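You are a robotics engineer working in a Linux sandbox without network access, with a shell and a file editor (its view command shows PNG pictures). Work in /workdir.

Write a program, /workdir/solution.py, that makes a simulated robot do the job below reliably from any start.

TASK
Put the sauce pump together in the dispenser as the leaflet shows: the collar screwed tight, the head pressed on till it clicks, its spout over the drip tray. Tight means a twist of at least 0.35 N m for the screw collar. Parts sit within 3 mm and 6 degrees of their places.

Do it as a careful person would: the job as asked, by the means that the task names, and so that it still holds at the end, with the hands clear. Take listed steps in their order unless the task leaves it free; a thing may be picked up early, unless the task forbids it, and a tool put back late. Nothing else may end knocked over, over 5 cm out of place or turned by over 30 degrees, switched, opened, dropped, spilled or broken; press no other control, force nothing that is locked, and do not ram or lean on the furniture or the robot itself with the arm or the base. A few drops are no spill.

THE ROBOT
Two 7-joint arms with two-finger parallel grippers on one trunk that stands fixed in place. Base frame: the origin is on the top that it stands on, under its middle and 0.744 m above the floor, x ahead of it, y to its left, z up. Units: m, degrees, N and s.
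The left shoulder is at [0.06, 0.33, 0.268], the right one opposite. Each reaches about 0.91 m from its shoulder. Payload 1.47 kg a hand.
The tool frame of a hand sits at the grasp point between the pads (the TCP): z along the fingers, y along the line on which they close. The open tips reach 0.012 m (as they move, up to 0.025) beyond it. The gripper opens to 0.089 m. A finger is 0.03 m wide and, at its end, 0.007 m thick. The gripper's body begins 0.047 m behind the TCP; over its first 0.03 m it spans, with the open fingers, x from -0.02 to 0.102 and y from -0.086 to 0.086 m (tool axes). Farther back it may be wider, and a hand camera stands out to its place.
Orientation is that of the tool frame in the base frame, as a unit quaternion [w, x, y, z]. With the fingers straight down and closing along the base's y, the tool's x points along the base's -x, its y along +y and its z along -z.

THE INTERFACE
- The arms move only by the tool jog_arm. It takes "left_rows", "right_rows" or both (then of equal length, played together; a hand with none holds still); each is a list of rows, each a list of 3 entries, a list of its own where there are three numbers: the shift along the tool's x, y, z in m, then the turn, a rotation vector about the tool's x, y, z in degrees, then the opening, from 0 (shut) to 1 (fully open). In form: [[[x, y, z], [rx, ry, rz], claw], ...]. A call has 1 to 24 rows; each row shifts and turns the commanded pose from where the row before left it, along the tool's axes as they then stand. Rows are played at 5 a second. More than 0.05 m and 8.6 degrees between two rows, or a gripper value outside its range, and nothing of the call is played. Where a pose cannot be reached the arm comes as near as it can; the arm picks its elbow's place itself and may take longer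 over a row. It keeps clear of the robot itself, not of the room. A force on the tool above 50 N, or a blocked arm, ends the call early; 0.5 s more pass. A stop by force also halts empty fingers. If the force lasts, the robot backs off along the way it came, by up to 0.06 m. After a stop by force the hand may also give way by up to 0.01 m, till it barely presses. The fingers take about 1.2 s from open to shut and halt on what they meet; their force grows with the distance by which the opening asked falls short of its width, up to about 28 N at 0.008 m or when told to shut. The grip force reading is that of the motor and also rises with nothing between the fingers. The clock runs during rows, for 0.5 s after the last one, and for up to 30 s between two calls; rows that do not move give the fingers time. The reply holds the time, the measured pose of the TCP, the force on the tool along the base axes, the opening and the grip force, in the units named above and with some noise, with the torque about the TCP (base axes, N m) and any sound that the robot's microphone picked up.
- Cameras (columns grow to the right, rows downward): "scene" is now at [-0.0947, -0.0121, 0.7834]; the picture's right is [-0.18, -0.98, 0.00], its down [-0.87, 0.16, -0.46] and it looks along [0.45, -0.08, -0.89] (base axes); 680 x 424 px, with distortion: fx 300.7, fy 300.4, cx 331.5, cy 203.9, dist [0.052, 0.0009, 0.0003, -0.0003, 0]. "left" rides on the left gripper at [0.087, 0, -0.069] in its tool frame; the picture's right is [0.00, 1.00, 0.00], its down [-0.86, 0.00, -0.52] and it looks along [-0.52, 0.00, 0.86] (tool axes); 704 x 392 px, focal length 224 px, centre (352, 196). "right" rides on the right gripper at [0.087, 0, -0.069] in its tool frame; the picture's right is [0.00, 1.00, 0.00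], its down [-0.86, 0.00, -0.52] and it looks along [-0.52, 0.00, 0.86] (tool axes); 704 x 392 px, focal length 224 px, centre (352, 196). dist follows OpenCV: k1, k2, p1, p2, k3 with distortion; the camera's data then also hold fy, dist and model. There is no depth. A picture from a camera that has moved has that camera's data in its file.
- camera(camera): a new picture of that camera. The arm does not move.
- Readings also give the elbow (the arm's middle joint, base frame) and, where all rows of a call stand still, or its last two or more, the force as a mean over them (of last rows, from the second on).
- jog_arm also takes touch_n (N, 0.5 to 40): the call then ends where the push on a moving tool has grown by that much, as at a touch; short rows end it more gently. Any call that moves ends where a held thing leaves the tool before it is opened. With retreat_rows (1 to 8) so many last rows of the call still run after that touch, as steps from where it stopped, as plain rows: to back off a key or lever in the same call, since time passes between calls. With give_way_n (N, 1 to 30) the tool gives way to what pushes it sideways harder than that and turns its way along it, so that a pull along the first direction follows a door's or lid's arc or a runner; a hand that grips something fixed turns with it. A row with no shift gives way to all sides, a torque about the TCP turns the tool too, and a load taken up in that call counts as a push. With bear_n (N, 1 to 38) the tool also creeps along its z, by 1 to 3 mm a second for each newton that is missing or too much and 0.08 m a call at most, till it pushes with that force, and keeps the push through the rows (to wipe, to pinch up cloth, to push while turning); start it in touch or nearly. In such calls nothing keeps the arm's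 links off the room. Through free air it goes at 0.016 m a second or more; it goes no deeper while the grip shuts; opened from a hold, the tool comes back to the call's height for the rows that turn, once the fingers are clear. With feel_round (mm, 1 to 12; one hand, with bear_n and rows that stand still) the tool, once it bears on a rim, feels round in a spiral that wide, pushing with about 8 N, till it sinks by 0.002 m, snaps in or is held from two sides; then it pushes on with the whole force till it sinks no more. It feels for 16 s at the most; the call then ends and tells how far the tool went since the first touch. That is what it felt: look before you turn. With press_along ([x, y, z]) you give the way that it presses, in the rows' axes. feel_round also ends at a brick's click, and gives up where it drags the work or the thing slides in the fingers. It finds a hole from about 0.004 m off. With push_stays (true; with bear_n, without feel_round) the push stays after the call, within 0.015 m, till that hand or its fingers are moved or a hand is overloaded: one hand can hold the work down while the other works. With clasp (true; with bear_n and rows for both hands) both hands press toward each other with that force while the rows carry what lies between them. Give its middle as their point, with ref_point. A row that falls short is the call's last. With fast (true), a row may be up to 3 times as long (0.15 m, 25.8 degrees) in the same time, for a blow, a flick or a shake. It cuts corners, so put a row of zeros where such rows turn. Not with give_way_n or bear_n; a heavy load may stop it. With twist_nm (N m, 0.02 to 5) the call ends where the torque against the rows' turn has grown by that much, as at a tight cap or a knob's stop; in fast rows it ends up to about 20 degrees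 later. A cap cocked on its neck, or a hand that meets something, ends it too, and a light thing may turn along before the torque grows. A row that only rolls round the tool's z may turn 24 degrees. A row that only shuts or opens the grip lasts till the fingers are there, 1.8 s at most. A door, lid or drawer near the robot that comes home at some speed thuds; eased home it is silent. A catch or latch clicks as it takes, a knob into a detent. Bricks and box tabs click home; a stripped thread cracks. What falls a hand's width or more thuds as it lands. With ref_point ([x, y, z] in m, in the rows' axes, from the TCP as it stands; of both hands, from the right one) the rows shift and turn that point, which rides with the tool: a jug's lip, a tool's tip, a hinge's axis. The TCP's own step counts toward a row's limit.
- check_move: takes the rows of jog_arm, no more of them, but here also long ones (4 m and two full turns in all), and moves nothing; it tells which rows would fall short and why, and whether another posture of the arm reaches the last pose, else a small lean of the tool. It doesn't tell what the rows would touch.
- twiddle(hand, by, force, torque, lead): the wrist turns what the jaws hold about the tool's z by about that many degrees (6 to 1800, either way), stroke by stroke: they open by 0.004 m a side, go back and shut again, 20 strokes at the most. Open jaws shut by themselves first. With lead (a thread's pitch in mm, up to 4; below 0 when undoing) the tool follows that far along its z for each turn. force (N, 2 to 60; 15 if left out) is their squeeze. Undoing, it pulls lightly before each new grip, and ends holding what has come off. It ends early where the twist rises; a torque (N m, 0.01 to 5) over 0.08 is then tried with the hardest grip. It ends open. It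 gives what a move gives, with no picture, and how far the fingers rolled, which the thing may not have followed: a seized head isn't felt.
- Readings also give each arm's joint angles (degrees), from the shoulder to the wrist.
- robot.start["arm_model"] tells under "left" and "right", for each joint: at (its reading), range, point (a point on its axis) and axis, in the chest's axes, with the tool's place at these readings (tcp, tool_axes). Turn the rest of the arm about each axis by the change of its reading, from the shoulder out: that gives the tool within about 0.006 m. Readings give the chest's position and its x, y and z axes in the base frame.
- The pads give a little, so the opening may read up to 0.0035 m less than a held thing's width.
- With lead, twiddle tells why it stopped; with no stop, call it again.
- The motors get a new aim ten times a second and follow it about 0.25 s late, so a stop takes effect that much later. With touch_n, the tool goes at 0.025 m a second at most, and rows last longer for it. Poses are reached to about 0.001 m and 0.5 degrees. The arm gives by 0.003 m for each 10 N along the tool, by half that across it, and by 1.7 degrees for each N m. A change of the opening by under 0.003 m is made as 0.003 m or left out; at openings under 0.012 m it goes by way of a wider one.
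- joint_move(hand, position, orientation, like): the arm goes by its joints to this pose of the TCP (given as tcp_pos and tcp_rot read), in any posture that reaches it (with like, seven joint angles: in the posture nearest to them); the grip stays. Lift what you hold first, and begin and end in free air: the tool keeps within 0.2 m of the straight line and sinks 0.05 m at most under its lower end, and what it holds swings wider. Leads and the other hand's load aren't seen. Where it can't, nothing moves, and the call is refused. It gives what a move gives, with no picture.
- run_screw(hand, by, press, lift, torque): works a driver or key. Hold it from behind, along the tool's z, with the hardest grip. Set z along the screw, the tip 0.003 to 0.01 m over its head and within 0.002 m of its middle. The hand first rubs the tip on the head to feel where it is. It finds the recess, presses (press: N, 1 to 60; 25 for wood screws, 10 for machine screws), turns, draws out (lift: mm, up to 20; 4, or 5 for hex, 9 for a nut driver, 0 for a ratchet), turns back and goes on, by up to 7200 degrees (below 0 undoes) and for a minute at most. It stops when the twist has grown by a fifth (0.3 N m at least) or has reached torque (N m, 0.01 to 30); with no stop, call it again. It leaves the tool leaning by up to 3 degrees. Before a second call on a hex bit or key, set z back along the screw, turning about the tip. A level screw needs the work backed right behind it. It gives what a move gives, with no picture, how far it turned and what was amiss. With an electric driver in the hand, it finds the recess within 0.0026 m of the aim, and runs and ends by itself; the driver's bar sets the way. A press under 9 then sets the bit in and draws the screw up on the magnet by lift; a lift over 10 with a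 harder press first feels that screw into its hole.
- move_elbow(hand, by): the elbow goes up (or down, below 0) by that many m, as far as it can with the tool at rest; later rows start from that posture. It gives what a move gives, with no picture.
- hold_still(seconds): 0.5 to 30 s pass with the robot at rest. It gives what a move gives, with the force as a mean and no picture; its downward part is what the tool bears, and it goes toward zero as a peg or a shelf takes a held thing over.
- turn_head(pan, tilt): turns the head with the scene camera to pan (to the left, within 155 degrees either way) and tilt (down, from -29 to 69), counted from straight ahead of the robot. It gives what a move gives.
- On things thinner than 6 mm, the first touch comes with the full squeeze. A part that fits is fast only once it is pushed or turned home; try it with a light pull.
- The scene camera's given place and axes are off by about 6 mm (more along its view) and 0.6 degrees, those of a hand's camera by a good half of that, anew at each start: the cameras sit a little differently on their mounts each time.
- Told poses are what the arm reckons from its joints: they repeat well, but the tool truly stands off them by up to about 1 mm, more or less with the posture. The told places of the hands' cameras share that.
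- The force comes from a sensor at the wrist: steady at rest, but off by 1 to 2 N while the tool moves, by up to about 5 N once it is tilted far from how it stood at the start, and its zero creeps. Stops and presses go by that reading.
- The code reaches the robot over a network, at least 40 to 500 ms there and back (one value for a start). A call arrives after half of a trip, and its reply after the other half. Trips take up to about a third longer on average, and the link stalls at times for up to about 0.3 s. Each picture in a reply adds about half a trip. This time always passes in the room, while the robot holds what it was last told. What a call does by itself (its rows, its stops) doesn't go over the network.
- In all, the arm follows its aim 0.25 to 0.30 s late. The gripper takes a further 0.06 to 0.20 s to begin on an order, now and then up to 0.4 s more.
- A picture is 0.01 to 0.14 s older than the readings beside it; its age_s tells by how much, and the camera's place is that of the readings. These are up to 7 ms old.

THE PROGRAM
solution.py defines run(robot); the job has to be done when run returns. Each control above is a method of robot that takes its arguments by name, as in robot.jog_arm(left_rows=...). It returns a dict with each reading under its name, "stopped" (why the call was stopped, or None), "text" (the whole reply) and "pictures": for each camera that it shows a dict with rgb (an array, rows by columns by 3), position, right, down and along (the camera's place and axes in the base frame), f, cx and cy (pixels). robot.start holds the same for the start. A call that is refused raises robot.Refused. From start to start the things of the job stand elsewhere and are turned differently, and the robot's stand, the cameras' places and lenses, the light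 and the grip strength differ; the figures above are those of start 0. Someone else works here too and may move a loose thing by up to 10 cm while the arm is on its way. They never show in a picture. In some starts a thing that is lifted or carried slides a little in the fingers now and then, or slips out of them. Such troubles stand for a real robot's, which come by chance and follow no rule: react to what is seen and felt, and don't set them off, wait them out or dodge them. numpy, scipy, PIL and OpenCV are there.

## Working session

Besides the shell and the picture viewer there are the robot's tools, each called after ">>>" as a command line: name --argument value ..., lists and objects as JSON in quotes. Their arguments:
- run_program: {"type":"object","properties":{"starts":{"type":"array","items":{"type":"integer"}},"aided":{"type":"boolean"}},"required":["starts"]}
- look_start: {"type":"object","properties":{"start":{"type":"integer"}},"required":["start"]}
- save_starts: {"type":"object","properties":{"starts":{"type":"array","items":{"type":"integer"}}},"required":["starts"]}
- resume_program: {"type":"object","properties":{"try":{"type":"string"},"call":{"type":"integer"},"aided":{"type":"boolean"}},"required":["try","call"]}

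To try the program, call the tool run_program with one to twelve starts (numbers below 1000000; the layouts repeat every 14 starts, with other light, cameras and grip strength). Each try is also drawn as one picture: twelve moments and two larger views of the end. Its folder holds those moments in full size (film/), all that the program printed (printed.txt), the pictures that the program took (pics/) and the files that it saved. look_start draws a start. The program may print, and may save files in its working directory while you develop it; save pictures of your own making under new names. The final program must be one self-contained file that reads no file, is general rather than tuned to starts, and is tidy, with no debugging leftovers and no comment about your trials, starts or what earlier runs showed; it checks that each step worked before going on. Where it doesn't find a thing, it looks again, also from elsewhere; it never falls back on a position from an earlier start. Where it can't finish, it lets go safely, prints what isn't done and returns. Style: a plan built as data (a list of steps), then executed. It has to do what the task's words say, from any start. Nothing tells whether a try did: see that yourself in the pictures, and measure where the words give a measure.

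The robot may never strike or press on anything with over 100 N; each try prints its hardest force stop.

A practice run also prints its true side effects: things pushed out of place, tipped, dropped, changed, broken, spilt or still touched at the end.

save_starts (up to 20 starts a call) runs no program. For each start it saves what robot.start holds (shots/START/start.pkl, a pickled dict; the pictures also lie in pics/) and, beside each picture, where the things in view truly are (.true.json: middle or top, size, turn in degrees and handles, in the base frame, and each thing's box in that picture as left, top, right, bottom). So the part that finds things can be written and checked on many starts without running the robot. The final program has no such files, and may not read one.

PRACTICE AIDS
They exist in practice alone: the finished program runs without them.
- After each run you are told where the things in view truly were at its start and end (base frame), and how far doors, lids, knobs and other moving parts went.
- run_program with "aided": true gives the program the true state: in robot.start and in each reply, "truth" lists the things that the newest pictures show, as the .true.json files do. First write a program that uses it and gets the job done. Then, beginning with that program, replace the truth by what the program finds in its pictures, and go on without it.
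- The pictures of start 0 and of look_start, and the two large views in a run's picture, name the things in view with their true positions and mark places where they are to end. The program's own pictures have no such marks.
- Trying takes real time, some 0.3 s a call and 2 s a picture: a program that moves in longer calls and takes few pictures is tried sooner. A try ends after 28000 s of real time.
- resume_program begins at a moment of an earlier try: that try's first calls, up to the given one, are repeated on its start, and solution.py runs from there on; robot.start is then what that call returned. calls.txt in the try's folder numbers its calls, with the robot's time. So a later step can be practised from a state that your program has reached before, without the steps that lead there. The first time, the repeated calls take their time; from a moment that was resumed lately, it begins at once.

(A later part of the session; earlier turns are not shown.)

```bash
cd /workdir && cat src/00_head.py src/10_geometry.py src/20_shapes.py
```

```text
"""Puts the sauce pump together in its dispenser, in the order of the leaflet.

The scene camera finds the dispenser and the furniture.  The hand cameras, calibrated
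on their own fingers, find the parts and check every step.  Each part is fetched by
the arm and with the grasp that keep clear of everything both where it lies and at
the dispenser.  Lengths are in m, angles in degrees, poses are 4 x 4 matrices.
"""
import itertools
from dataclasses import dataclass, replace
from functools import cached_property, lru_cache

import cv2
import numpy as np
from scipy.sparse.csgraph import dijkstra
from scipy.spatial import ConvexHull
from scipy.spatial.transform import Rotation


class Setback(Exception):
    """Something did not work this time and may be tried again."""

# ---------------------------------------------------------------- geometry

X, Y, Z = np.eye(3)


def unit(vectors):
    return vectors / (np.linalg.norm(vectors, axis=-1, keepdims=True) + 1e-12)


def shift(offset):
    """The pose, or stack of poses, that shifts by offset."""
    offset = np.asarray(offset, float)
    pose = np.tile(np.eye(4), offset.shape[:-1] + (1, 1))
    pose[..., :3, 3] = offset
    return pose


def turn(axis, degrees):
    """The pose, or stack of poses, that turns about an axis through the origin."""
    angle = np.radians(degrees)[..., None, None]
    skew = np.zeros((4, 4))
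    skew[:3, :3] = np.cross(np.eye(3), axis)
    return np.eye(4) + np.sin(angle) * skew + (1 - np.cos(angle)) * (skew @ skew)


def frame(rotation, origin):
    pose = shift(origin)
    pose[:3, :3] = rotation
    return pose


def twist(step):
    """The pose for a shift and a rotation vector in radians."""
    return frame(Rotation.from_rotvec(step[3:]).as_matrix(), step[:3])


def carry(pose, points):
    return points @ np.swapaxes(pose[..., :3, :3], -1, -2) + pose[..., None, :3, 3]


def wrap(degrees):
    return (degrees + 180) % 360 - 180


def heading(vector):
    return np.degrees(np.arctan2(vector[..., 1], vector[..., 0]))


def lean(pose):
    """How far the z axis of a pose is from upright."""
    return np.degrees(np.arccos(np.clip(pose[2, 2], -1, 1)))


def span(low, high, step):
    return np.linspace(low, high, int(round((high - low) / step)) + 1)


def grid(*axes):
    return np.stack(np.meshgrid(*axes, indexing="ij"), -1).reshape(-1, len(axes)).astype(float)


def patch(reach, step):
    """Level offsets that fill a square."""
    side = span(-reach, reach, step)
    return grid(side, side, [0])


inverse = np.linalg.inv
DOWN = turn(Y, 180)


class Solid:
    """A convex body of one colour."""

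    def __init__(self, corners, colour, spacing):
        hull = ConvexHull(corners)
        self.corners, self.colour = corners, colour
        self.planes = np.unique(hull.equations.round(6), axis=0)
        self.middle = (corners.min(0) + corners.max(0)) / 2
        self.radius = np.linalg.norm(corners - self.middle, axis=1).max()
        samples = []
        for face, neighbours in enumerate(hull.neighbors):
            for opposite, other in enumerate(neighbours):
                normals = hull.equations[[face, other], :3]
                if other > face and normals[0] @ normals[1] < 0.9999:
                    a, b = corners[np.delete(hull.simplices[face], opposite)]
                    count = int(np.ceil(np.linalg.norm(b - a) / spacing))
                    samples += [(a + (b - a) * (k + 0.5) / count, unit(b - a), *normals)
                                for k in range(count)]
        self.edges = np.array(samples).transpose(1, 0, 2)
        self.core = self.middle + 0.8 * (corners - self.middle)

    def distance(self, points):
        return (points @ self.planes[:, :3].T + self.planes[:, 3]).max(-1)

    def outline(self, eye):
        """Points and tangents of the creases and of the silhouette."""
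        points, along, one, other = self.edges
        sight = eye - points
        facing = ((one * sight).sum(1) > 0).astype(int) + ((other * sight).sum(1) > 0)
        crease = (one * other).sum(1) < 0.6
        keep = (facing == 1) | (crease & (facing == 2))
        tangents = np.where(crease[:, None], along, unit(np.cross(one + other, sight)))
        return points[keep], tangents[keep]

    def hides(self, points, eye):
        outside = points @ self.planes[:, :3].T + self.planes[:, 3] + 3e-4
        rate = (eye - points) @ self.planes[:, :3].T
        crossing = -outside / np.where(abs(rate) < 1e-12, 1e-12, rate)
        enter = np.where(rate < 0, crossing, 0).max(1)
        leave = np.where(rate >= 0, crossing, 1).min(1)
        return np.maximum(enter, 0) < np.minimum(leave, 1)


def box(xs, ys, zs, colour=None, spacing=0.008):
    return Solid(grid(xs, ys, zs), colour, spacing)


def circle(z, radius, count=32):
    angle = np.arange(count) * 2 * np.pi / count
    return np.c_[radius * np.cos(angle), radius * np.sin(angle), np.full(count, z)]


def drum(profile, colour=None, pose=np.eye(4), count=24):
    """A solid of revolution from (height, radius) pairs."""
    rings = [circle(z, radius / np.cos(np.pi / count), count) for z, radius in profile]
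    size = max(radius for _, radius in profile)
    return Solid(carry(pose, np.vstack(rings)), colour, max(0.002, size * 7 / count))


@dataclass(frozen=True, eq=False)
class Shape:
    """Convex solids, and the rims of the holes in them."""
    name: str
    solids: tuple
    rims: tuple = ()

    @cached_property
    def corners(self):
        return np.vstack([solid.corners for solid in self.solids])

    @cached_property
    def height(self):
        return self.corners[:, 2].max()

    def hides(self, points, eye):
        return np.any([solid.hides(points, eye) for solid in self.solids], axis=0)

    def outline(self, eye):
        pieces = [solid.outline(eye) for solid in self.solids]
        pieces += [(points, unit(np.cross(Z, points))) for points in self.rims]
        points, tangents = (np.vstack(column) for column in zip(*pieces))
        seen = ~self.hides(points, eye)
        return points[seen], tangents[seen]


@dataclass(eq=False)
class Thing:
    shape: Shape
    pose: np.ndarray

    @property
    def middle(self):
        return self.pose[:3, 3] + self.pose[:3, 2] * self.shape.height / 2

    @property
    def corners(self):
        return carry(self.pose, self.shape.corners)

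    def moved(self, motion):
        return Thing(self.shape, motion @ self.pose)

    def local(self, points):
        return (points - self.pose[:3, 3]) @ self.pose[:3, :3]

    def outline(self, eye):
        points, tangents = self.shape.outline(self.local(eye))
        return carry(self.pose, points), tangents @ self.pose[:3, :3].T

    def hides(self, points, eye):
        return self.shape.hides(self.local(points), self.local(eye))

    def distance(self, points, horizon=0.12):
        """Distance of points from the thing, told no farther than the horizon."""
        local = self.local(points)
        distance = np.full(points.shape[:-1], horizon)
        for solid in self.shape.solids:
            near = ((local - solid.middle) ** 2).sum(-1) < (solid.radius + horizon) ** 2
            distance[near] = np.minimum(distance[near], solid.distance(local[near]))
        return distance
# ---------------------------------------------------------------- what the things look like

WHITE, STEEL, BLACK, GREEN, FLOOR = range(1, 6)


def rod(start, end, radius, colour):
    run = np.subtract(end, start)
    pose = shift(start) @ turn(Y, 90 - np.degrees(np.arctan2(run[2], run[0])))
    return drum([(0, radius), (np.linalg.norm(run), radius)], colour, pose, 12)


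BARREL = Shape("barrel", (
    drum([(0, .0068), (.022, .0068)], WHITE),
    drum([(.022, .0068), (.033, .0154), (.094, .0154)], WHITE),
    drum([(.094, .0194), (.107, .0194)], WHITE)), (circle(.107, .0125),))
BALL = Shape("ball", (
    drum([(.007 * (1 - np.cos(a)), .007 * np.sin(a)) for a in np.radians(span(4, 176, 21.5))],
         STEEL, count=16),))
SPRING = Shape("spring", (drum([(0, .0108), (.042, .0108)], STEEL),))
PLUNGER = Shape("plunger", (
    drum([(0, .0115), (.015, .0115)], WHITE),
    drum([(.015, .006), (.055, .006)], STEEL),
    drum([(.055, .0048), (.0645, .0048), (.0655, .004)], STEEL, count=16)))
COLLAR = Shape("collar", (drum([(0, .0253), (.028, .0253)], BLACK, count=32),),
               (circle(.028, .007), circle(0, .021)))
RING = Shape("portion ring", (drum([(0, .0123), (.014, .0123)], GREEN),),
             (circle(.014, .007), circle(0, .007)))
HEAD = Shape("head", (
    drum([(0, .0152), (.0197, .0152)], WHITE),
    drum([(.0197, .0179), (.0265, .0179), (.029, .016)], GREEN),
    rod((.014, 0, .014), (.076, 0, .017), .004, WHITE),
    rod((.076, 0, .017), (.083, 0, .004), .004, WHITE)))

DISPENSER = Shape("dispenser", (
    box((-.07, .125), (-.075, .075), (-.003, 0), FLOOR),
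    box((.062, .118), (-.048, .048), (0, .005), FLOOR),
    drum([(0, .055), (.09, .055)], count=48),
    drum([(.09, .0565), (.0945, .0565)], count=48),
    drum([(.0945, .02), (.11, .02)])), (circle(.11, .0162),))
DEPTH, LENGTH = (-.465, .385), (-.65, .65)  # the counter that the dispenser is screwed to
SCREWS = grid((-.06, .1155), (-.0655, .0655), [0])
FITTINGS = Shape("screws", tuple(drum([(0, .0035), (.002, .0035)], pose=shift(screw), count=8)
                                 for screw in SCREWS))
STAND = Shape("drying stand", (
    box((-.104, .104), (-.0315, .0315), (0, .008), FLOOR),
    drum([(.008, .0195), (.062, .0195)], pose=shift(-.075 * X)),
    drum([(.008, .006), (.016, .006)], count=12),
    drum([(.008, .006), (.016, .006)], pose=shift(.07 * X), count=12)))
CARD = np.array([(x, y, z) for x in (-.21, .21) for y, z in ((-.0965, 0), (.038, .265))])
LEAFLET = Shape("leaflet", (Solid(np.vstack([CARD, CARD + .001 * Y]), None, .012),))
TENT = Shape("leaflet with its prop", (
    Solid(np.vstack([CARD, grid((-.21, .21), [.0965], [0])]), None, .02),))
FOOT = Shape("foot of an arm", (drum([(-.012, .065), (.016, .065)]),))
FOOTPLATE = Shape("footplate", (box((-.072, .072), (-.072, .072), (-.008, 0)),))

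FULL_OPENING = 0.0887


def fingertip(width):
    """How far the fingertips reach beyond the TCP at an opening."""
    return np.sqrt(0.055 ** 2 - (width / 2 - 0.0087) ** 2) - 0.030


@lru_cache(maxsize=None)
def fingers(width):
    """The two finger plates with their pads, in the tool frame."""
    tip, solids = fingertip(width), []
    for side in (1, -1):
        face, seam, back = side * (width / 2 + np.array([0.0003, 0.002, 0.008]))
        solids += [box((-.015, .015), (seam, back), (tip - .04, tip), spacing=0.002),
                   box((-.014, .014), (face, seam), (tip - .039, tip - .001), spacing=0.002)]
    return Shape("fingers", tuple(solids))
```

```bash
cd /workdir && cat src/30_vision.py src/40_body.py
```

```text
# ---------------------------------------------------------------- pictures and edges

BINS = 12
IN_PLACE = np.zeros((1, 3))
MOUNT_SLACK = np.r_[[0.005] * 3, np.radians([0.4] * 3)]


def slack(x=0.0, y=0.0, z=0.0, rx=0.0, ry=0.0, rz=0.0):
    """How far a pose may be off, along and about three axes."""
    return np.r_[x, y, z, np.radians([rx, ry, rz])] + 1e-6


@dataclass(eq=False)
class Mount:
    """Where a camera sits on what carries it."""
    pose: np.ndarray


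def told_pose(picture):
    axes = np.transpose([picture[key] for key in ("right", "down", "along")])
    return frame(Rotation.from_matrix(axes).as_matrix(), picture["position"])


class View:
    """A picture without distortion, its camera, and the balls of the robot that block it."""

    def __init__(self, picture, carrier, mount, balls, width=None):
        self.carrier, self.mount, self.balls, self.width = carrier, mount, balls, width
        self.focal = np.array([picture["f"], picture.get("fy", picture["f"])])
        self.centre = np.array([picture["cx"], picture["cy"]]) - 0.5
        self.rgb = np.asarray(picture["rgb"], np.uint8)
        self.field = np.full(self.rgb.shape[:2], 255, np.uint8)
        if "dist" in picture:
            lens = np.vstack([np.c_[np.diag(self.focal), self.centre], Z]), np.array(picture["dist"])
            self.rgb, self.field = cv2.undistort(self.rgb, *lens), cv2.undistort(self.field, *lens)
        if width is not None:
            self.field[int(0.87 * len(self.field)):] = 0  # the gripper's own body
        self.size = np.array(self.rgb.shape[1::-1])
        self.glitters = {}
        self.uncover()

    @property
    def pose(self):
        return self.carrier @ self.mount.pose

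    @property
    def eye(self):
        return self.pose[:3, 3]

    def project(self, points):
        local = (points - self.eye) @ self.pose[:3, :3]
        return local[..., :2] / np.maximum(local[..., 2:], 1e-4) * self.focal + self.centre

    def on_level(self, pixels, z):
        """Where the rays through pixels meet a level plane."""
        rays = np.c_[(pixels - self.centre) / self.focal, np.ones(len(pixels))] @ self.pose[:3, :3].T
        return self.eye + rays * (z - self.eye[2]) / np.minimum(rays[:, 2:], -1e-3)

    def index(self, points):
        """Row and column of the pixels that show points."""
        pixels = np.clip(np.rint(self.project(points)), 0, self.size - 1).astype(int)
        return pixels[..., 1], pixels[..., 0]

    def paint(self, canvas, points, value):
        """Fills the outline of the points' convex hull, as far as it lies before the camera."""
        depth = (points - self.eye) @ self.pose[:3, 2] - 0.01
        front, back = depth > 0, depth <= 0
        if front.any():
            share = (depth[front, None] / (depth[front, None] - depth[back]))[..., None]
            cuts = points[front, None] * (1 - share) + points[back] * share
            pixels = self.project(np.vstack([points[front], cuts.reshape(-1, 3)]))
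            cv2.fillConvexPoly(canvas, cv2.convexHull(np.rint(pixels * 8).astype(np.int32)), value, shift=3)

    def uncover(self):
        """Works out, for each pixel, how far the view is free of the robot."""
        self.range = np.full(self.rgb.shape[:2], 9.0, np.float32)
        sight, radii = self.balls[:, :3] - self.eye, self.balls[:, 3]
        distance, pose = np.linalg.norm(sight, axis=1), self.pose
        across = unit(np.cross(sight, pose[:3, 1]))
        axes = np.stack([across, np.cross(unit(sight), across), across], 1)
        for k in np.argsort(radii - distance):
            if sight[k] @ pose[:3, 2] > 1.1 * radii[k]:
                radius = radii[k] / np.sqrt(1 - (radii[k] / distance[k]) ** 2)
                rim = self.balls[k, :3] + circle(0, radius, 12) @ axes[k]
                self.paint(self.range, rim, distance[k] - 0.7 * radii[k])
        self.range = cv2.erode(self.range * (self.field == 255), np.ones((5, 5)), borderValue=0)

    def blot(self, thing, border):
        """The pixels that a thing and a border round it take up; of its floors, only the rims."""
        blot = np.zeros(self.field.shape, bool)
        for solid in thing.shape.solids:
            layer, outward = np.zeros_like(self.field), border * np.sign(solid.corners - solid.middle)
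            self.paint(layer, carry(thing.pose, solid.corners + outward), 1)
            if solid.colour == FLOOR:
                face = (solid.corners - 1.5 * outward * (1, 1, 0))[outward[:, 2] > 0]
                self.paint(layer, carry(thing.pose, face), 0)
            blot |= layer > 0
        return blot

    def cover(self, things, border=0.003, sparing=None):
        """Blanks out things that are accounted for, but not where a spared one stands before them."""
        self.uncover()
        spared = sparing and self.blot(sparing, 0.0015)
        for thing in things:
            blank = self.blot(thing, border)
            if sparing and not thing.hides(sparing.middle[None], self.eye)[0]:
                blank &= ~spared
            self.range[blank] = 0

    def read(self, image, points, *layers):
        """An image's values at points, and which of the points are shown."""
        rows, columns = self.index(points)
        shown = np.linalg.norm(points - self.eye, axis=-1) < self.range[rows, columns]
        return image[(*layers, rows, columns)], shown

    def shows(self, points):
        return self.read(self.range, points)[1]

    @cached_property
    def tone(self):
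        return cv2.GaussianBlur(np.sqrt(self.rgb.astype(np.float32) / 255), (0, 0), 0.6)

    @cached_property
    def slopes(self):
        return [cv2.Scharr(self.tone, -1, *order, scale=1 / 32) for order in ((1, 0), (0, 1))]

    @cached_property
    def edginess(self):
        """For each direction and pixel, how clear an edge runs there (0 to 255)."""
        du, dv = self.slopes
        uu, uv, vv = ((a * b).sum(2) for a, b in ((du, du), (du, dv), (dv, dv)))
        total = uu + vv
        floor = 0.02 ** 2 + 0.15 * cv2.dilate(total, np.ones((3, 3)))
        layers = []
        for angle in np.arange(BINS) * np.pi / BINS:
            cos, sin = float(np.cos(angle)), float(np.sin(angle))
            across = cos * cos * uu + 2 * cos * sin * uv + sin * sin * vv
            layers.append((255 * across / (across + 5 * (total - across) + floor)).clip(0, 255))
        return np.array(layers).astype(np.uint8)

    @cached_property
    def greenness(self):
        red, green, blue = np.moveaxis(np.log(self.tone + 0.05), 2, 0)
        return np.clip((green - np.maximum(red, blue) - 0.015) / 0.04, 0, 1)

    @cached_property
    def blueness(self):
        red, _, blue = np.moveaxis(np.log(self.tone + 0.05), 2, 0)
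        return np.clip((blue - red - 0.03) / 0.12, 0, 1)

    def stir(self, reach):
        """For each pixel, how strong an edge that is not blanked out lies within reach (0 to 1)."""
        du, dv = self.slopes
        strength = np.sqrt((du * du + dv * dv).sum(2)) * (self.range > 1)
        disc = cv2.getStructuringElement(cv2.MORPH_ELLIPSE, (2 * int(reach) + 1,) * 2)
        return np.clip((cv2.dilate(strength, disc) - 0.03) / 0.06, 0, 1)

    def glitter(self, window):
        """How much the picture changes in every direction within a window, beyond its grain (0 to 1)."""
        if window not in self.glitters:
            grey = self.tone.mean(2)
            change = cv2.cornerMinEigenVal(grey, window).clip(0)
            light = cv2.blur(grey * grey, (window, window)) + 0.005
            change = (change - 2 * np.quantile(change * light, 0.3) / light).clip(0)
            self.glitters[window] = change / (change + 0.012 ** 2)
        return self.glitters[window]

    def outline(self, thing, screens=()):
        """The thing's edge points that no screen hides, and their normals in the picture."""
        points, tangents = thing.outline(self.eye)
        for screen in screens:
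            seen = ~screen.hides(points, self.eye)
            points, tangents = points[seen], tangents[seen]
        along = unit(self.project(points + 1e-4 * tangents) - self.project(points))
        return points, np.c_[-along[:, 1], along[:, 0]]

    def silhouette(self, thing):
        """The points where the thing ends in the picture, and their outward normals."""
        points, normals = self.outline(thing)
        beyond = self.eye + 2 * (points - self.eye)
        aside = 0.0015 * normals @ self.pose[:3, :2].T
        ahead, behind = (thing.hides(beyond + side * aside, self.eye) for side in (1, -1))
        return points[ahead != behind], (normals * np.where(ahead, -1, 1)[:, None])[ahead != behind]

    def step_across(self, image, points, outward, depth):
        """How much greater an image is just inside silhouette points than just outside."""
        pixels = self.project(points).astype(np.float32)
        inner, outer = (cv2.remap(image, pixels + (side * outward).astype(np.float32), None,
                                  cv2.INTER_LINEAR) for side in (-depth, depth))
        return inner - outer

    def nearest_edges(self, points, normals, reach):
        """Distance in pixels along the normals to the best edge nearby, and its weight."""
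        steps = span(-reach - 1, reach + 1, 0.25)
        line = (self.project(points)[:, None] + steps[:, None] * normals[:, None]).astype(np.float32)
        tones = cv2.remap(self.tone, line[..., 0], line[..., 1], cv2.INTER_CUBIC,
                          borderMode=cv2.BORDER_REPLICATE)
        slope = np.linalg.norm(tones[:, 4:] - tones[:, :-4], axis=2)
        before, here, after, steps = slope[:, :-2], slope[:, 1:-1], slope[:, 2:], steps[3:-3]
        peaks = np.where((here >= before) & (here > after), here, 0)
        best = np.arange(len(points)), np.argmax(peaks * np.exp(-0.5 * (steps / reach) ** 2), 1)
        bend = np.minimum(before[best] - 2 * here[best] + after[best], -1e-9)
        offset = steps[best[1]] + np.clip(0.125 * (before[best] - after[best]) / bend, -0.2, 0.2)
        return offset, np.clip(peaks[best] / 0.08, 0, 1)


def evidence(gauge):
    """Makes a measure for a thing at many offsets: the mean of what the gauge reads in the
    views, held down where they show little of it, the more so the stricter it is."""
    def measure(thing, views, offsets=IN_PLACE, strictness=0.25):
        found, asked = np.zeros(len(offsets)), 0.2
        for view in views:
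            values, shown = gauge(thing, view, offsets[:, None])
            count = max(shown.shape[1], 1)
            share = shown.sum(1) / count
            found = found + share * (values * shown).sum(1) / count
            asked = asked + share * (share + strictness * (1 - share))
        return found / asked
    return measure


@evidence
def support(thing, view, offsets):
    """Edges along the thing's outline."""
    points, normals = view.outline(thing)
    bins = np.rint(heading(normals) * BINS / 180).astype(int) % BINS
    values, shown = view.read(view.edginess, points + offsets, bins)
    return values / 255, shown


@evidence
def pallor(thing, view, offsets):
    """The thing standing out pale from its surroundings."""
    points, outward = view.silhouette(thing)
    step = view.step_across(np.log(view.tone[..., 2] + 0.1), points + offsets, outward, 2)
    return np.clip(step / 0.2, -1, 1), view.shows(points + offsets)


@evidence
def verdure(thing, view, offsets):
    """Green on the thing's green solid."""
    solid = next(solid for solid in thing.shape.solids if solid.colour == GREEN)
    return view.read(view.greenness, carry(thing.pose, solid.core) + offsets)


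@evidence
def azure(thing, view, offsets):
    """Blue all over the thing's first solid."""
    core = thing.shape.solids[0].core
    points = grid(*map(np.linspace, core.min(0), core.max(0), (9, 3, 1)))
    return view.read(view.blueness, carry(thing.pose, points) + offsets)


@evidence
def sparkle(thing, view, offsets):
    """Glints all over a steel thing, and none round it."""
    scale = view.focal[0] / np.linalg.norm(thing.middle - view.eye)
    glitter = view.glitter(2 * int(np.clip(0.002 * scale, 1, 4)) + 1)
    points, outward = view.silhouette(thing)
    outward = outward @ view.pose[:3, :2].T
    inner, shown = view.read(glitter, points - 0.002 * outward + offsets)
    outer = [np.multiply(*view.read(glitter, points + way * outward + offsets)) for way in (0.003, 0.005)]
    return inner - 0.8 * sum(outer), shown


def search(candidates, views, offsets, measure=support):
    """The candidate and offset that measure best, of equals the least moved, and that measure."""
    scores = np.array([measure(thing, views, offsets) for thing in candidates])
    scores -= 0.001 * np.linalg.norm(offsets, axis=1)
    which, where = np.unravel_index(scores.argmax(), scores.shape)
    return candidates[which].moved(shift(offsets[where])), scores.max()


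def likeliest(findings):
    """Of pairs of a thing and its measure, the one that measures best."""
    return max(findings, key=lambda finding: finding[1], default=(None, 0))


def align(thing, views, leeway, axes=np.eye(3), screens=(), calibrate=False,
          reaches=(3, 2, 2, 1.5, 1.5)):
    """Fits the thing's pose to the edges in the views, within a leeway along the given axes.

    With calibrate, the views' common mount is fitted too, also to the fingers that they show.
    """
    thing = replace(thing)
    stiffness = np.r_[leeway, MOUNT_SLACK if calibrate else slack()] ** -2.0
    gone = np.zeros(12)
    for reach in reaches:
        slopes, offsets, weights = [np.zeros((0, 12))], [[]], [[]]
        for view in views:
            points, normals = view.outline(thing, screens)
            shown = view.shows(points)
            sights = [(points[shown], normals[shown], 1)]
            if calibrate:
                sights.append((*finger_edges(view), 0))
            for points, normals, free in sights:
                if len(points):
                    offset, weight = view.nearest_edges(points, normals, reach)
                    local = (points - view.eye) @ view.pose[:3, :3]
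                    pull = normals * view.focal / local[:, 2:]
                    pull = np.c_[pull, -(pull * local[:, :2]).sum(1) / local[:, 2]]
                    push = free * pull @ view.pose[:3, :3].T
                    slopes.append(np.c_[push @ axes, np.cross(points - thing.middle, push) @ axes,
                                        -pull, -np.cross(local, pull)])
                    offsets.append(offset)
                    weights.append(weight ** 2)
        slopes, offsets, weights = (np.concatenate(rows) for rows in (slopes, offsets, weights))
        step = np.zeros(12)
        for scale in (reach, reach / 2, reach / 3, reach / 4):
            trust = weights / (1 + ((offsets - slopes @ step) / scale) ** 2)
            step = np.linalg.solve(slopes.T * trust @ slopes + np.diag(stiffness),
                                   slopes.T * trust @ offsets - stiffness * gone)
        gone += step
        pivot = frame(axes, thing.middle)
        thing.pose = pivot @ twist(step[:6]) @ inverse(pivot) @ thing.pose
        if calibrate:
            views[0].mount.pose = views[0].mount.pose @ twist(step[6:])
    return thing


def finger_edges(view):
    """The points and normals where a hand camera sees its own fingertips against the scene."""
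    own = Thing(fingers(view.width), view.carrier)
    points, outward = view.silhouette(own)
    local = own.local(points)
    depth = np.where(abs(local[:, 1]) > view.width / 2 + 0.004, 0.015, 0.03)
    keep = local[:, 2] > fingertip(view.width) - depth
    return points[keep], outward[keep]


def centre_on_fingers(view):
    """Shifts a hand camera's mount roughly into place: where its dark fingers show best."""
    points, outward = finger_edges(view)
    offsets = grid(*[span(-0.012, 0.012, 0.0008)] * 3)
    points = points - (offsets @ view.pose[:3, :3].T)[:, None]
    step = view.step_across(np.log(view.tone.max(2) + 0.05), points, outward, 1.5)
    view.mount.pose = view.mount.pose @ shift(offsets[np.clip(step, -0.4, 0.4).sum(1).argmin()])
    view.uncover()
# ---------------------------------------------------------------- the robot's body

# Capsules in mm.  Links: (link, end, end, radius) of the right arm stretched upward.
LINKS = (
    (0, (0, 0, 10), (0, 0, 150), 48), (0, (-50, 0, 45), (-85, 0, 45), 25),
    (1, (0, 0, 160), (0, -8, 240), 47), (1, (0, -22, 268), (0, 35, 268), 52),
    (2, (0, 78, 268), (0, 78, 375), 48), (2, (0, 60, 385), (0, 0, 390), 48),
    (2, (0, 0, 400), (0, 0, 450), 46), (3, (0, 0, 450), (52, 30, 550), 46),
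    (3, (52, 35, 561), (52, -15, 561), 46), (4, (52, -58, 561), (0, -50, 615), 44),
    (4, (-15, -50, 630), (-25, 5, 640), 46), (4, (-25, 0, 640), (-25, 0, 745), 46),
    (5, (-25, -10, 760), (-25, -55, 820), 32), (5, (-25, -55, 830), (-25, -50, 903), 38),
    (6, (-25, -20, 903), (-25, 20, 903), 44), (6, (-25, 0, 903), (-101, 0, 905), 45),
    (6, (-101, 0, 895), (-101, 0, 965), 44))
# The gripper with its camera, in the tool frame.
GRIPPER = (
    ((0, 0, -170), (0, 0, -150), 40), ((0, 48, -165), (0, 48, -165), 12),
    ((0, -48, -165), (0, -48, -165), 12), ((0, -14, -125), (0, 14, -125), 40),
    ((0, -22, -92), (0, 22, -92), 31), ((0, -30, -67), (0, 30, -67), 23),
    ((-36, 0, -92), (-36, 0, -108), 20), ((88, -4, -80), (88, 4, -80), 19),
    ((35, 0, -122), (80, 0, -87), 9))
MAST = (((0, 0, 10), (0, 0, 65), 50), ((35, 0, 120), (-70, 0, 120), 35),
        ((-10, 0, 130), (-150, 0, 740), 25))
HEAD_BALL = (-0.14, 0, 0.78, 0.12)
TOOL = 7
LINK_MARGIN, GRIPPER_MARGIN, FINGER_MARGIN = 0.012, 0.006, 0.0005
ELBOW_SWINGS = (0, -30, 30, -60, 60)


def capsule(one, other, radius):
    """Balls (x, y, z, radius in m) that fill a capsule given in mm."""
    count = int(np.ceil(np.linalg.norm(np.subtract(one, other)) / (0.8 * radius))) + 1
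    return np.c_[np.linspace(one, other, count), np.full(count, radius)] / 1000


def finger_balls(width):
    """Balls that fill both fingers and their linkage, in the tool frame."""
    y, z = 500 * width, 1000 * fingertip(width)
    plate = grid(np.linspace(-11, 11, 4), [y + 4], np.linspace(z - 36, z - 4, 5), [4]) / 1000
    back = grid((-6, 6), [y + 8], (z - 24, z - 33), [7]) / 1000
    knuckles = np.linspace((0, y + 12, z - 48, 14), (0, y + 30, z - 78, 14), 4) / 1000
    one = np.vstack([plate, back, knuckles, (0, y / 2000 + 0.035, -0.08, 0.014)])
    return np.vstack([one, one * (1, -1, 1, 1)])


def filling(shape):
    """Balls that fill a part, in its own frame."""
    balls = []
    for solid in shape.solids:
        low, high = solid.corners.min(0), solid.corners.max(0)
        radius = (high - low).min() / 2
        counts = np.ceil((high - low) / radius - 1.01).astype(int)
        balls.append(grid(*map(np.linspace, low + radius, high - radius, counts), [radius]))
    return np.vstack(balls)


def gaps(balls, others):
    """For each ball, the gap to the nearest of the others."""
    a, b = balls[..., :3].astype(np.float32), others[..., :3].astype(np.float32)
    square = a @ np.swapaxes(-2 * b, -1, -2)
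    square += (a * a).sum(-1)[..., None] + 1e-6
    square += (b * b).sum(-1)[..., None, :]
    distance = np.sqrt(square, out=square)
    distance -= others[..., None, :, 3]
    return distance.min(-1) - balls[..., 3]


MAST_BALLS = np.vstack([capsule(*entry) for entry in MAST])
GRIPPER_BALLS = np.vstack([capsule(*entry) for entry in GRIPPER])


class Arm:
    """Kinematics and bulk of one arm.  Postures are rows of seven joint angles."""

    def __init__(self, model, chest):
        self.limits = np.array(model["range"], float)
        self.axes, self.points, undo = [], [], np.eye(4)
        for axis, point, angle in zip(unit(np.array(model["axis"])), model["point"] + chest,
                                      model["at"]):
            self.axes.append(undo[:3, :3] @ axis)
            self.points.append(carry(undo, point[None])[0])
            undo = undo @ shift(point) @ turn(axis, -angle) @ shift(-point)
        self.axes, self.points = np.array(self.axes), np.array(self.points)
        axes = Rotation.from_matrix(np.transpose(model["tool_axes"])).as_matrix()
        self.stretched = undo @ frame(axes, model["tcp"] + chest)
        self.base = self.points[0] * (1, 1, 0)
        mirror = (1, -np.sign(self.base[1]), 1, 1)
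        capsules = [capsule(*entry[1:]) * mirror + np.r_[self.base, 0] for entry in LINKS]
        self.link_balls = np.vstack(capsules)
        self.link_of = np.repeat([entry[0] for entry in LINKS], [len(c) for c in capsules])
        self.column = np.vstack([capsule((0, 0, 10), (0, 0, 240), 50), (0, 0, 0.28, 0.068)])
        self.column[:, :3] += self.base

    def frames(self, postures):
        """How each link has moved from the stretched posture; last, the tool's pose."""
        frames = [np.broadcast_to(np.eye(4), postures.shape[:-1] + (4, 4))]
        for joint, (axis, point) in enumerate(zip(self.axes, self.points)):
            motion = turn(axis, postures[..., joint])
            motion[..., :3, 3] = point - motion[..., :3, :3] @ point
            frames.append(frames[-1] @ motion)
        frames[TOOL] = frames[TOOL] @ self.stretched
        return np.stack(frames, -3)

    def tool(self, postures):
        return self.frames(postures)[..., TOOL, :, :]

    def balls(self, postures, width, load=np.zeros((0, 4))):
        """The arm's balls in each posture, and each ball's link and safety margin."""
        groups = (self.link_balls, GRIPPER_BALLS, finger_balls(width), load)
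        balls = np.vstack(groups)
        links = np.r_[self.link_of, [TOOL] * (len(balls) - len(self.link_of))]
        margins = np.repeat((LINK_MARGIN, GRIPPER_MARGIN, FINGER_MARGIN, 0), list(map(len, groups)))
        frames = self.frames(postures)
        placed = np.tile(balls, postures.shape[:-1] + (1, 1))
        for link in range(1, TOOL + 1):
            placed[..., links == link, :3] = carry(frames[..., link, :, :], balls[links == link, :3])
        return placed, links, margins

    def solve(self, goals, postures, freedom=np.ones(7), rounds=8):
        """Postures near the given ones that put the tool at the goals, and which are usable."""
        for _ in range(rounds):
            frames = self.frames(postures)
            tool, rotations = frames[:, TOOL], frames[:, :TOOL, :3, :3]
            axes = np.einsum("njab,jb->nja", rotations, self.axes)
            points = np.einsum("njab,jb->nja", rotations, self.points) + frames[:, :TOOL, :3, 3]
            slope = np.concatenate([np.cross(axes, tool[:, None, :3, 3] - points), 0.2 * axes], 2)
            slope *= freedom[:, None]
            turned = Rotation.from_matrix(goals[:, :3, :3] @ tool[:, :3, :3].transpose(0, 2, 1))
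            error = np.c_[goals[:, :3, 3] - tool[:, :3, 3], 0.2 * turned.as_rotvec()]
            miss = np.linalg.norm(error, axis=1)
            damping = (1e-5 + 0.1 * miss ** 2)[:, None, None] * np.eye(6)
            step = slope @ np.linalg.solve(slope.transpose(0, 2, 1) @ slope + damping, error[..., None])
            postures = postures + np.degrees(step[..., 0]) * freedom
        return postures, miss < 5e-4

    def postures(self, goals, swings=ELBOW_SWINGS):
        """Elbow-up postures for the goals, one for each swing, and the goal each one is for."""
        which = np.repeat(np.arange(len(goals)), len(swings))
        goals, swing = goals[which], np.tile(swings, len(goals))
        wrist = goals[:, :3, 3] - 0.2465 * goals[:, :3, 2] - self.base
        reach, way = np.hypot(wrist[:, 0], wrist[:, 1]), self.axes[0, 2]
        shoulder = np.interp(reach, (0.15, 0.7), (-45, 45))
        elbow = np.interp(reach, (0.15, 0.7), (150, 55))
        seeds = np.c_[way * (heading(wrist) + swing), shoulder, -way * swing, elbow, 0 * swing,
                      180 - shoulder - elbow, 0 * swing]
        roll = heading((inverse(self.tool(seeds)) @ goals)[:, :3, 0])
        seeds[:, 6] = roll * (self.axes[6] @ self.stretched[:3, 2])
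        postures, reached = self.solve(goals, seeds, np.array([1, 1, 0.05, 1, 1, 1, 1]), 16)
        postures = wrap(postures)
        usable = reached & np.isfinite(self.strain(postures))
        return postures[usable], which[usable]

    def strain(self, postures):
        """The cost of awkward postures; infinite near a joint's end, stretched or wrist-locked."""
        room = np.minimum(postures - self.limits[:, 0], self.limits[:, 1] - postures).min(-1)
        room = np.minimum.reduce([room - 14, postures[..., 3] - 30, abs(postures[..., 5]) - 10])
        cost = np.exp(-np.maximum(room, 0) / 12) + (abs(postures[..., [2, 4]]).sum(-1) / 120) ** 2
        return np.where(room > 0, cost, np.inf)
```

```bash
cd /workdir && cat src/50_room.py src/60_motion.py
```

```text
# ---------------------------------------------------------------- the room

CAN = Shape("can", DISPENSER.solids[2:], DISPENSER.rims)
NEIGHBOURS_HEIGHT = 0.33
FURNITURE_BELIEF = 0.25


class Room:
    """What is known of the counter and of the things on it."""

    def __init__(self, dispenser, bases):
        self.dispenser = dispenser
        self.leaflet = self.stand = None
        self.feet = [Thing(FOOT, shift(base)) for base in bases]
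        self.loose = {}  # the parts on the counter
        self.fitted = {}  # the poses, in the dispenser's frame, of the parts that are in it
        self.lost = {}  # where parts that have gone missing were last
        self.views = []  # the close views taken so far

    @property
    def top(self):
        return self.dispenser.pose[2, 3] - 0.003

    @property
    def clutter(self):
        """How high above the counter a part may stand, seen or not."""
        return 0.008 + (PLUNGER if BARREL in self.fitted else BARREL).height

    @property
    def furniture(self):
        things = [self.dispenser, *self.feet]
        things += [Thing(TENT, self.leaflet.pose)] if self.leaflet else []
        return things + ([self.stand] if self.stand else [])

    @property
    def pump(self):
        return [Thing(shape, self.dispenser.pose @ pose) for shape, pose in self.fitted.items()]

    @property
    def things(self):
        return [*self.furniture, *self.pump, *self.loose.values()]

    def cells(self, step, border=0.0):
        """Points that cover the counter."""
        xs, ys = (span(low + border, high - border, step) for low, high in (DEPTH, LENGTH))
        return carry(self.dispenser.pose, grid(xs, ys, [-0.003]))

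    def floor(self, point):
        """The height of what a small thing at this place would rest on."""
        heights = [self.top]
        for thing in self.furniture:
            for solid in thing.shape.solids:
                level = np.r_[thing.local(point)[:2], solid.middle[2]]
                if solid.colour == FLOOR and solid.distance(level) < 0:
                    heights.append(thing.pose[2, 3] + solid.corners[:, 2].max())
        return max(heights)

    def distance(self, points, skip=()):
        """Distance from the things, from the wall and from what may stand beyond the counter's ends."""
        x, y, z = np.moveaxis(self.dispenser.local(points), -1, 0)
        beyond = np.maximum(LENGTH[1] + 0.05 - abs(y), z - NEIGHBOURS_HEIGHT)
        distances = [thing.distance(points) for thing in self.things if thing.shape not in skip]
        return np.min([x - DEPTH[0] - 0.012, beyond, *distances], axis=0)


def find_dispenser(view):
    """The best guess at the dispenser in a wide view, and its support."""
    tiles = [Thing(CAN, shift(place)) for place in grid(span(-.2, .9, .1), span(-.8, .8, .1), [0])]
    cans = [search([tile], [view], patch(0.048, 0.004)) for tile in tiles if view.shows(tile.middle)]
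    fits = []
    for can, _ in sorted(cans, key=lambda entry: -entry[1])[:8]:
        turned = [Thing(DISPENSER, can.pose @ turn(Z, angle)) for angle in range(0, 360, 6)]
        dispenser, _ = search(turned, [view], patch(0.003, 0.003))
        dispenser = align(dispenser, [view], slack(.01, .01, .0003, rz=5))
        fits.append((dispenser, support(dispenser, [view])[0]))
    return likeliest(fits)


def find_leaflet(room, view):
    """The leaflet, as the pale card behind the dispenser, and its support."""
    behind = room.dispenser.pose @ shift((-0.28, 0, -0.003))
    turned = [Thing(LEAFLET, behind @ turn(Z, 90 + angle)) for angle in span(-40, 40, 2.5)]
    offsets = grid(span(-.15, .15, .0075), span(-.24, .24, .0075), [0]) @ behind[:3, :3].T
    return refit(search(turned, [view], offsets, pallor)[0], [view], pallor)


def find_stand(room, view):
    """The drying stand, sought where the counter is blue, and its support; none if nothing is blue."""
    places = room.cells(0.01, border=0.03)
    places = places[np.multiply(*view.read(view.blueness, places[:, None] + patch(0.03, 0.015))).mean(1) > 0.2]
    if len(places) == 0:
        return None, 0
    rough, blue = search([Thing(STAND, turned) for turned in turn(Z, span(0, 175, 5))], [view], places, azure)
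    turned = [Thing(STAND, rough.pose @ turn(Z, end + angle)) for end in (0, 180) for angle in span(-12, 12, 3)]
    offsets = grid(span(-.06, .06, .003), span(-.018, .018, .003), [0]) @ rough.pose[:3, :3].T
    stand, _ = refit(search(turned, [view], offsets)[0], [view])
    return stand, support(stand, [view], strictness=0.8)[0] * min(blue / 0.5, 1)


def refit(thing, views, measure=support):
    """A piece of furniture fitted to the views from near its pose, and its support."""
    turned = [Thing(thing.shape, thing.pose @ turn(Z, angle)) for angle in span(-3, 3, 1)]
    thing, _ = search(turned, views, patch(0.03, 0.003), measure)
    thing = align(thing, views, slack(.003, .003, .001, rz=1))
    return thing, measure(thing, views)[0]
# ---------------------------------------------------------------- moving the hands

ROUTE_MARGIN = 0.02
JOINT_LEVERS = np.array([1, 1, 0.7, 0.7, 0.5, 0.4, 0.2])  # how much each joint sweeps


def sweep(one, other):
    return np.linalg.norm((one - other) * JOINT_LEVERS, axis=-1)


def between(one, other, step):
    return np.linspace(one, other, int(np.ceil(sweep(one, other) / step)) + 1)


def upright_postures(rolls):
    """A lattice of postures with the tool pointing down."""
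    base, shoulder, elbow, roll = grid(span(-160, 160, 20), span(-50, 30, 20), span(50, 130, 20), rolls).T
    wrist = 180 - shoulder - elbow
    return np.c_[base, shoulder, 0 * base, elbow, 0 * base, wrist, roll][wrist < 150]


class Hand(Arm):
    """One arm with its gripper and camera."""

    def __init__(self, rig, name):
        start = rig.reply
        super().__init__(start["arm_model"][name], np.array(start["chest position"]))
        self.rig, self.name = rig, name
        self.claw = min(1.0, self.width / FULL_OPENING)
        self.load = None  # the part that is held, in the tool frame
        self.errand = None  # the errand on which it was taken
        self.grip = 0.0  # the opening at which it was gripped
        self.perch = self.pose[:3, 3]  # where the hand last was in free air
        self.mount = Mount(inverse(self.pose) @ told_pose(start["pictures"][name]))
        self.shunned = []  # postures that the arm could not be brought to
        self.lookouts = np.zeros((0, 7))  # postures for looking at the counter

    def reading(self, key):
        return np.array(self.rig.reply[f"{self.name}_{key}"], float)

    @property
    def posture(self):
        return self.reading("joint angles")

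    @property
    def width(self):
        return float(self.reading("gripper_width"))

    @property
    def pose(self):
        rotation = Rotation.from_quat(np.roll(self.reading("tcp_rot"), -1))
        return frame(rotation.as_matrix(), self.reading("tcp_pos"))

    @property
    def bulk(self):
        return self.balls(self.posture, self.width)[0]

    @property
    def other(self):
        return next(hand for hand in self.rig.hands if hand is not self)

    def room_to_spare(self, postures, width, load=None, level=None, alone=False):
        """For each posture and ball, the gap beyond its margin to the nearest obstacle.

        Given a level, the hand has to stay that far above the counter.  Alone, the other
        arm is taken to have made way.
        """
        room = self.rig.room
        carried = filling(load.shape) if load else np.zeros((0, 4))
        if load:
            carried[:, :3] = carry(load.pose, carried[:, :3])
        balls, links, margins = self.balls(postures, width, carried)
        gap = room.distance(balls[..., :3]) - balls[..., 3]
        height = balls[..., 2] - balls[..., 3] - room.top
        if level is None:
            height[:, margins <= FINGER_MARGIN] = 1
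        height[:, links > 3] -= level or 0
        robot = np.vstack([MAST_BALLS, HEAD_BALL, self.other.column if alone else self.other.bulk])
        robot[robot[:, 2] > 0.2, 3] += 0.012  # the robot itself refuses to come nearer
        gap = np.minimum.reduce([gap, height, gaps(balls, robot)])
        for far, near in ((links == TOOL, links <= 3), ((links > 4) & (links < TOOL), links <= 2)):
            gap[:, far] = np.minimum(gap[:, far], gaps(balls[:, far], balls[:, near]))
        return (gap - margins)[:, links > 1]

    def cost(self, postures, width, **conditions):
        """How awkward and how cramped postures are; infinite where they would touch."""
        spare = self.room_to_spare(postures, width, alone=True, **conditions)
        cramp = np.sqrt(np.exp(-np.maximum(spare, 0) / 0.005).sum(1))
        cost = self.strain(postures) + cramp + 5 * self.misgiving(postures)
        return np.where(spare.min(1) > 0, cost, np.inf)

    def misgiving(self, postures):
        """How near postures are to those that have failed."""
        return sum((np.exp(-sweep(postures, failed) / 15) for failed in self.shunned),
                   np.zeros(len(postures)))

    def approaches(self, poses, lift, width):
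        """For each tool pose, the cost of coming down the lift to it, and the posture to start in."""
        postures, which = self.postures(poses)
        costs = np.zeros(len(which))
        for share in (0, 0.2, 0.5, 1):
            if len(which):
                postures, reached = self.solve(shift(share * lift) @ poses[which], postures, rounds=5)
                costs += np.where(reached, self.cost(postures, width), np.inf) / 4
                postures, which, costs = (a[np.isfinite(costs)] for a in (postures, which, costs))
        best, starts = np.full(len(poses), np.inf), np.zeros((len(poses), 7))
        order = np.argsort(-costs)
        best[which[order]], starts[which[order]] = costs[order], postures[order]
        return best, starts

    def route(self, goal):
        """Postures that lead to the goal with straight, free ways between them."""
        ends = np.array([self.posture, goal])
        level = 0.07 if self.load else self.rig.room.clutter

        def spare(postures):
            return self.room_to_spare(postures, self.width, self.load, level).min(1)

        def free(postures):
            allowed = at_ends - 0.003 + 0.0004 * sweep(postures[:, None], ends)
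            return spare(postures) >= np.minimum(allowed.min(1), ROUTE_MARGIN)

        def passable(one, other):
            return free(between(one, other, 2)).all()

        at_ends = spare(ends)
        if passable(*ends):
            return [goal]
        steps = grid((-.08, 0, .08), (-.08, 0, .08), (0.03, 0.1, 0.2))
        nearby = [self.solve(shift(steps) @ self.tool(end), np.tile(end, (len(steps), 1)))[0]
                  for end in ends]
        nodes = np.vstack([*nearby, upright_postures(np.r_[ends[:, 6], -120, 0, 120])])
        nodes = nodes[np.isfinite(self.strain(nodes)) & (self.misgiving(nodes) < 0.5)]
        nodes = np.vstack([ends, nodes[free(nodes)]])
        lengths = sweep(nodes[:, None], nodes) + 5
        close = lengths <= np.sort(lengths)[:, min(30, len(nodes) - 1), None]
        close[:2] = True
        lengths *= close | close.T
        proven = set()
        for _ in range(400):
            total, before = dijkstra(lengths ** 1.3, indices=1, return_predecessors=True)
            if not np.isfinite(total[0]):
                break
            path = [0]
            while path[-1] != 1:
                path.append(before[path[-1]])
            for a, b in set(zip(path, path[1:])) - proven:
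                if not passable(nodes[a], nodes[b]):
                    lengths[a, b] = lengths[b, a] = 0
                    break
                proven.add((a, b))
            else:
                for k in reversed(range(1, len(path) - 1)):
                    if passable(nodes[path[k - 1]], nodes[path[k + 1]]):
                        del path[k]
                return nodes[path[1:]]
        self.shunned.append(goal)
        raise Setback(f"there is no free way for the {self.name} arm")

    def act(self, control, **arguments):
        """Works a control; tells why it stopped early, if it did, and notices a lost load."""
        stopped = self.rig.call(control, **arguments)
        if control == "joint_move":
            self.perch = self.pose[:3, 3]
        if self.load and ("left the tool" in (stopped or "") or self.width < 0.6 * self.grip - 0.002):
            lost, self.load = self.load.moved(self.pose), None
            self.rig.room.lost[lost.shape] = lost.middle
            log("   lost at", lost.middle, stopped, self.width)  #dbg
            raise Setback(f"the {lost.shape.name} has slipped out of the fingers")
        return stopped

    def back_off(self):
        """Goes back up to where the hand last was in free air."""
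        way = self.perch - self.pose[:3, 3]
        if way[2] > 0.008:
            self.glide(shift(way if np.linalg.norm(way[:2]) > 0.015 else way * Z) @ self.pose)

    def travel(self, goal):
        """Goes to a posture through free air."""
        self.back_off()
        for corner in self.route(goal):
            for posture in between(self.posture, corner, 40)[1:]:
                pose = self.tool(posture)
                quaternion = np.roll(Rotation.from_matrix(pose[:3, :3]).as_quat(), 1)
                stopped = self.act("joint_move", hand=self.name, position=pose[:3, 3].tolist(),
                                   orientation=quaternion.tolist(), like=posture.tolist())
                log("   travel", self.name, posture.round(), (self.posture - posture).round(1), stopped)  #dbg
                if stopped:
                    self.shunned.append(posture)
                    raise Setback(f"the {self.name} arm was stopped on its way: {stopped}")

    def make_way(self, postures, width):
        """Moves aside, if need be, for the other arm to go through the given postures."""
        other = self.other
        way = np.vstack([between(a, b, 15) for a, b in zip([other.posture, *postures], postures)])
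        ends = np.vstack(other.balls(postures, width)[0])
        taken = np.vstack([*other.balls(way, width)[0], ends, ends - (0, 0, 0.06, 0)])
        self.keep_off(taken[np.unique(np.rint(taken / 0.03), axis=0, return_index=True)[1]])

    def keep_off(self, taken):
        """Parks well clear of the room that the given balls take up, unless it is so already."""
        self.back_off()
        options = np.vstack([self.posture, upright_postures([np.clip(self.posture[6], -140, 140)])])
        options = options[np.r_[True, np.isfinite(self.strain(options[1:]))]]
        balls, links, _ = self.balls(options, self.width)
        apart = np.array([gaps(entry[links > 0], taken) for entry in balls])
        spare = self.room_to_spare(options, self.width, level=0.25).min(1)
        cost = np.exp(-np.maximum(apart, -0.02) / 0.025).sum(1) + 0.01 * sweep(options, self.posture)
        cost[1:] += np.where(spare[1:] > ROUTE_MARGIN, 0.5, np.inf)
        tried = set()
        for choice in np.argsort(cost):
            if choice == 0:
                return
            if options[choice, 0] // 60 not in tried:
                tried.add(options[choice, 0] // 60)
                try:
                    return self.travel(options[choice])
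                except Setback as setback:
                    print(f"Parking the {self.name} arm: {setback}.")

    def visit(self, *postures):
        """Goes to the first of the postures, once the other arm has made way for all of them."""
        self.back_off()
        self.other.make_way(np.array(postures), self.width)
        self.travel(postures[0])

    def play(self, motions, **stops):
        """Moves the tool by steps given in its own frame; tells why it stopped early, if it did."""
        rows = [[motion[:3, 3].tolist(),
                 Rotation.from_matrix(motion[:3, :3]).as_rotvec(degrees=True).tolist(), self.claw]
                for motion in motions]
        for first in range(0, len(rows), 24):
            stopped = self.act("jog_arm", **{f"{self.name}_rows": rows[first:first + 24]}, **stops)
            if stopped:
                return stopped
        return None

    def glide(self, goal, pace=0.025, **stops):
        """Moves the tool in a straight line, by pace a row; tells why it stopped early, if it did."""
        motion = inverse(self.pose) @ goal
        step = np.r_[motion[:3, 3], Rotation.from_matrix(motion[:3, :3]).as_rotvec()]
        count = int(max(np.linalg.norm(step[:3]) / pace, np.linalg.norm(step[3:]) / 0.1)) + 1
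        poses = [twist(step * k / count) for k in range(count + 1)]
        stopped = self.play([inverse(a) @ b for a, b in zip(poses, poses[1:])], **stops)
        log("   glide", (step[:3] * 1000).round(1), "off", ((self.pose - goal)[:3, 3] * 1000).round(1), Rotation.from_matrix(self.pose[:3, :3] @ goal[:3, :3].T).as_rotvec(degrees=True).round(1), "F", self.reading("force"), "q", self.posture.round(), (stopped or "")[:60], self.rig.reply.get("heard", ""))  #dbg
        return stopped

    def rise(self, height, pace=0.025):
        return self.glide(shift(height * Z) @ self.pose, pace)

    def open_to(self, width):
        """Sets the opening, letting go of any load; at none the fingers grip."""
        self.claw, self.load = min(1.0, width / FULL_OPENING), None
        self.play([np.eye(4)])

    def blinds(self, posture):
        """The balls of the robot that may block the hand's camera in a posture."""
        balls = np.vstack([MAST_BALLS, self.other.bulk, self.balls(posture, self.width)[0]])
        balls[:, 3] += np.where(balls[:, 3] > 0.005, 0.006, 0.0007)
        eye = (self.tool(posture) @ self.mount.pose)[:3, 3]
        return balls[np.linalg.norm(balls[:, :3] - eye, axis=1) > 0.045]

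    def look(self):
        """A picture from the hand's camera, once the arm is at rest."""
        self.play([np.eye(4)])
        reply = self.rig.robot.camera(camera=self.name)
        view = View(reply["pictures"][self.name], self.pose, self.mount, self.blinds(self.posture),
                    self.width)
        record(self, view, reply)  #dbg
        return view


class Rig:
    """The robot, its last reply, and what it has learnt of the room."""

    def __init__(self, robot):
        self.robot, self.reply = robot, robot.start
        self.hands = [Hand(self, name) for name in ("left", "right")]
        self.ready = []  # the hands whose cameras are calibrated
        self.room = None
        self.clicked = False  # whether something was heard to snap home

    def call(self, control, **arguments):
        """Works a control; tells why it stopped early, if it did."""
        try:
            self.reply = getattr(self.robot, control)(**arguments)
        except self.robot.Refused as refusal:
            return f"refused: {refusal}"
        if self.reply.get("heard"): log("   HEARD", self.reply["heard"])  #dbg
        self.clicked |= any(sound in str(self.reply.get("heard")) for sound in ("snap", "click"))
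        return self.reply["stopped"]

    def overview(self):
        """A picture from the scene camera."""
        picture = self.robot.camera(camera="scene")["pictures"]["scene"]
        balls = np.vstack([MAST_BALLS[MAST_BALLS[:, 2] < 0.6], *(hand.bulk for hand in self.hands)])
        return View(picture, told_pose(picture), Mount(np.eye(4)), balls + (0, 0, 0, 0.008))
```

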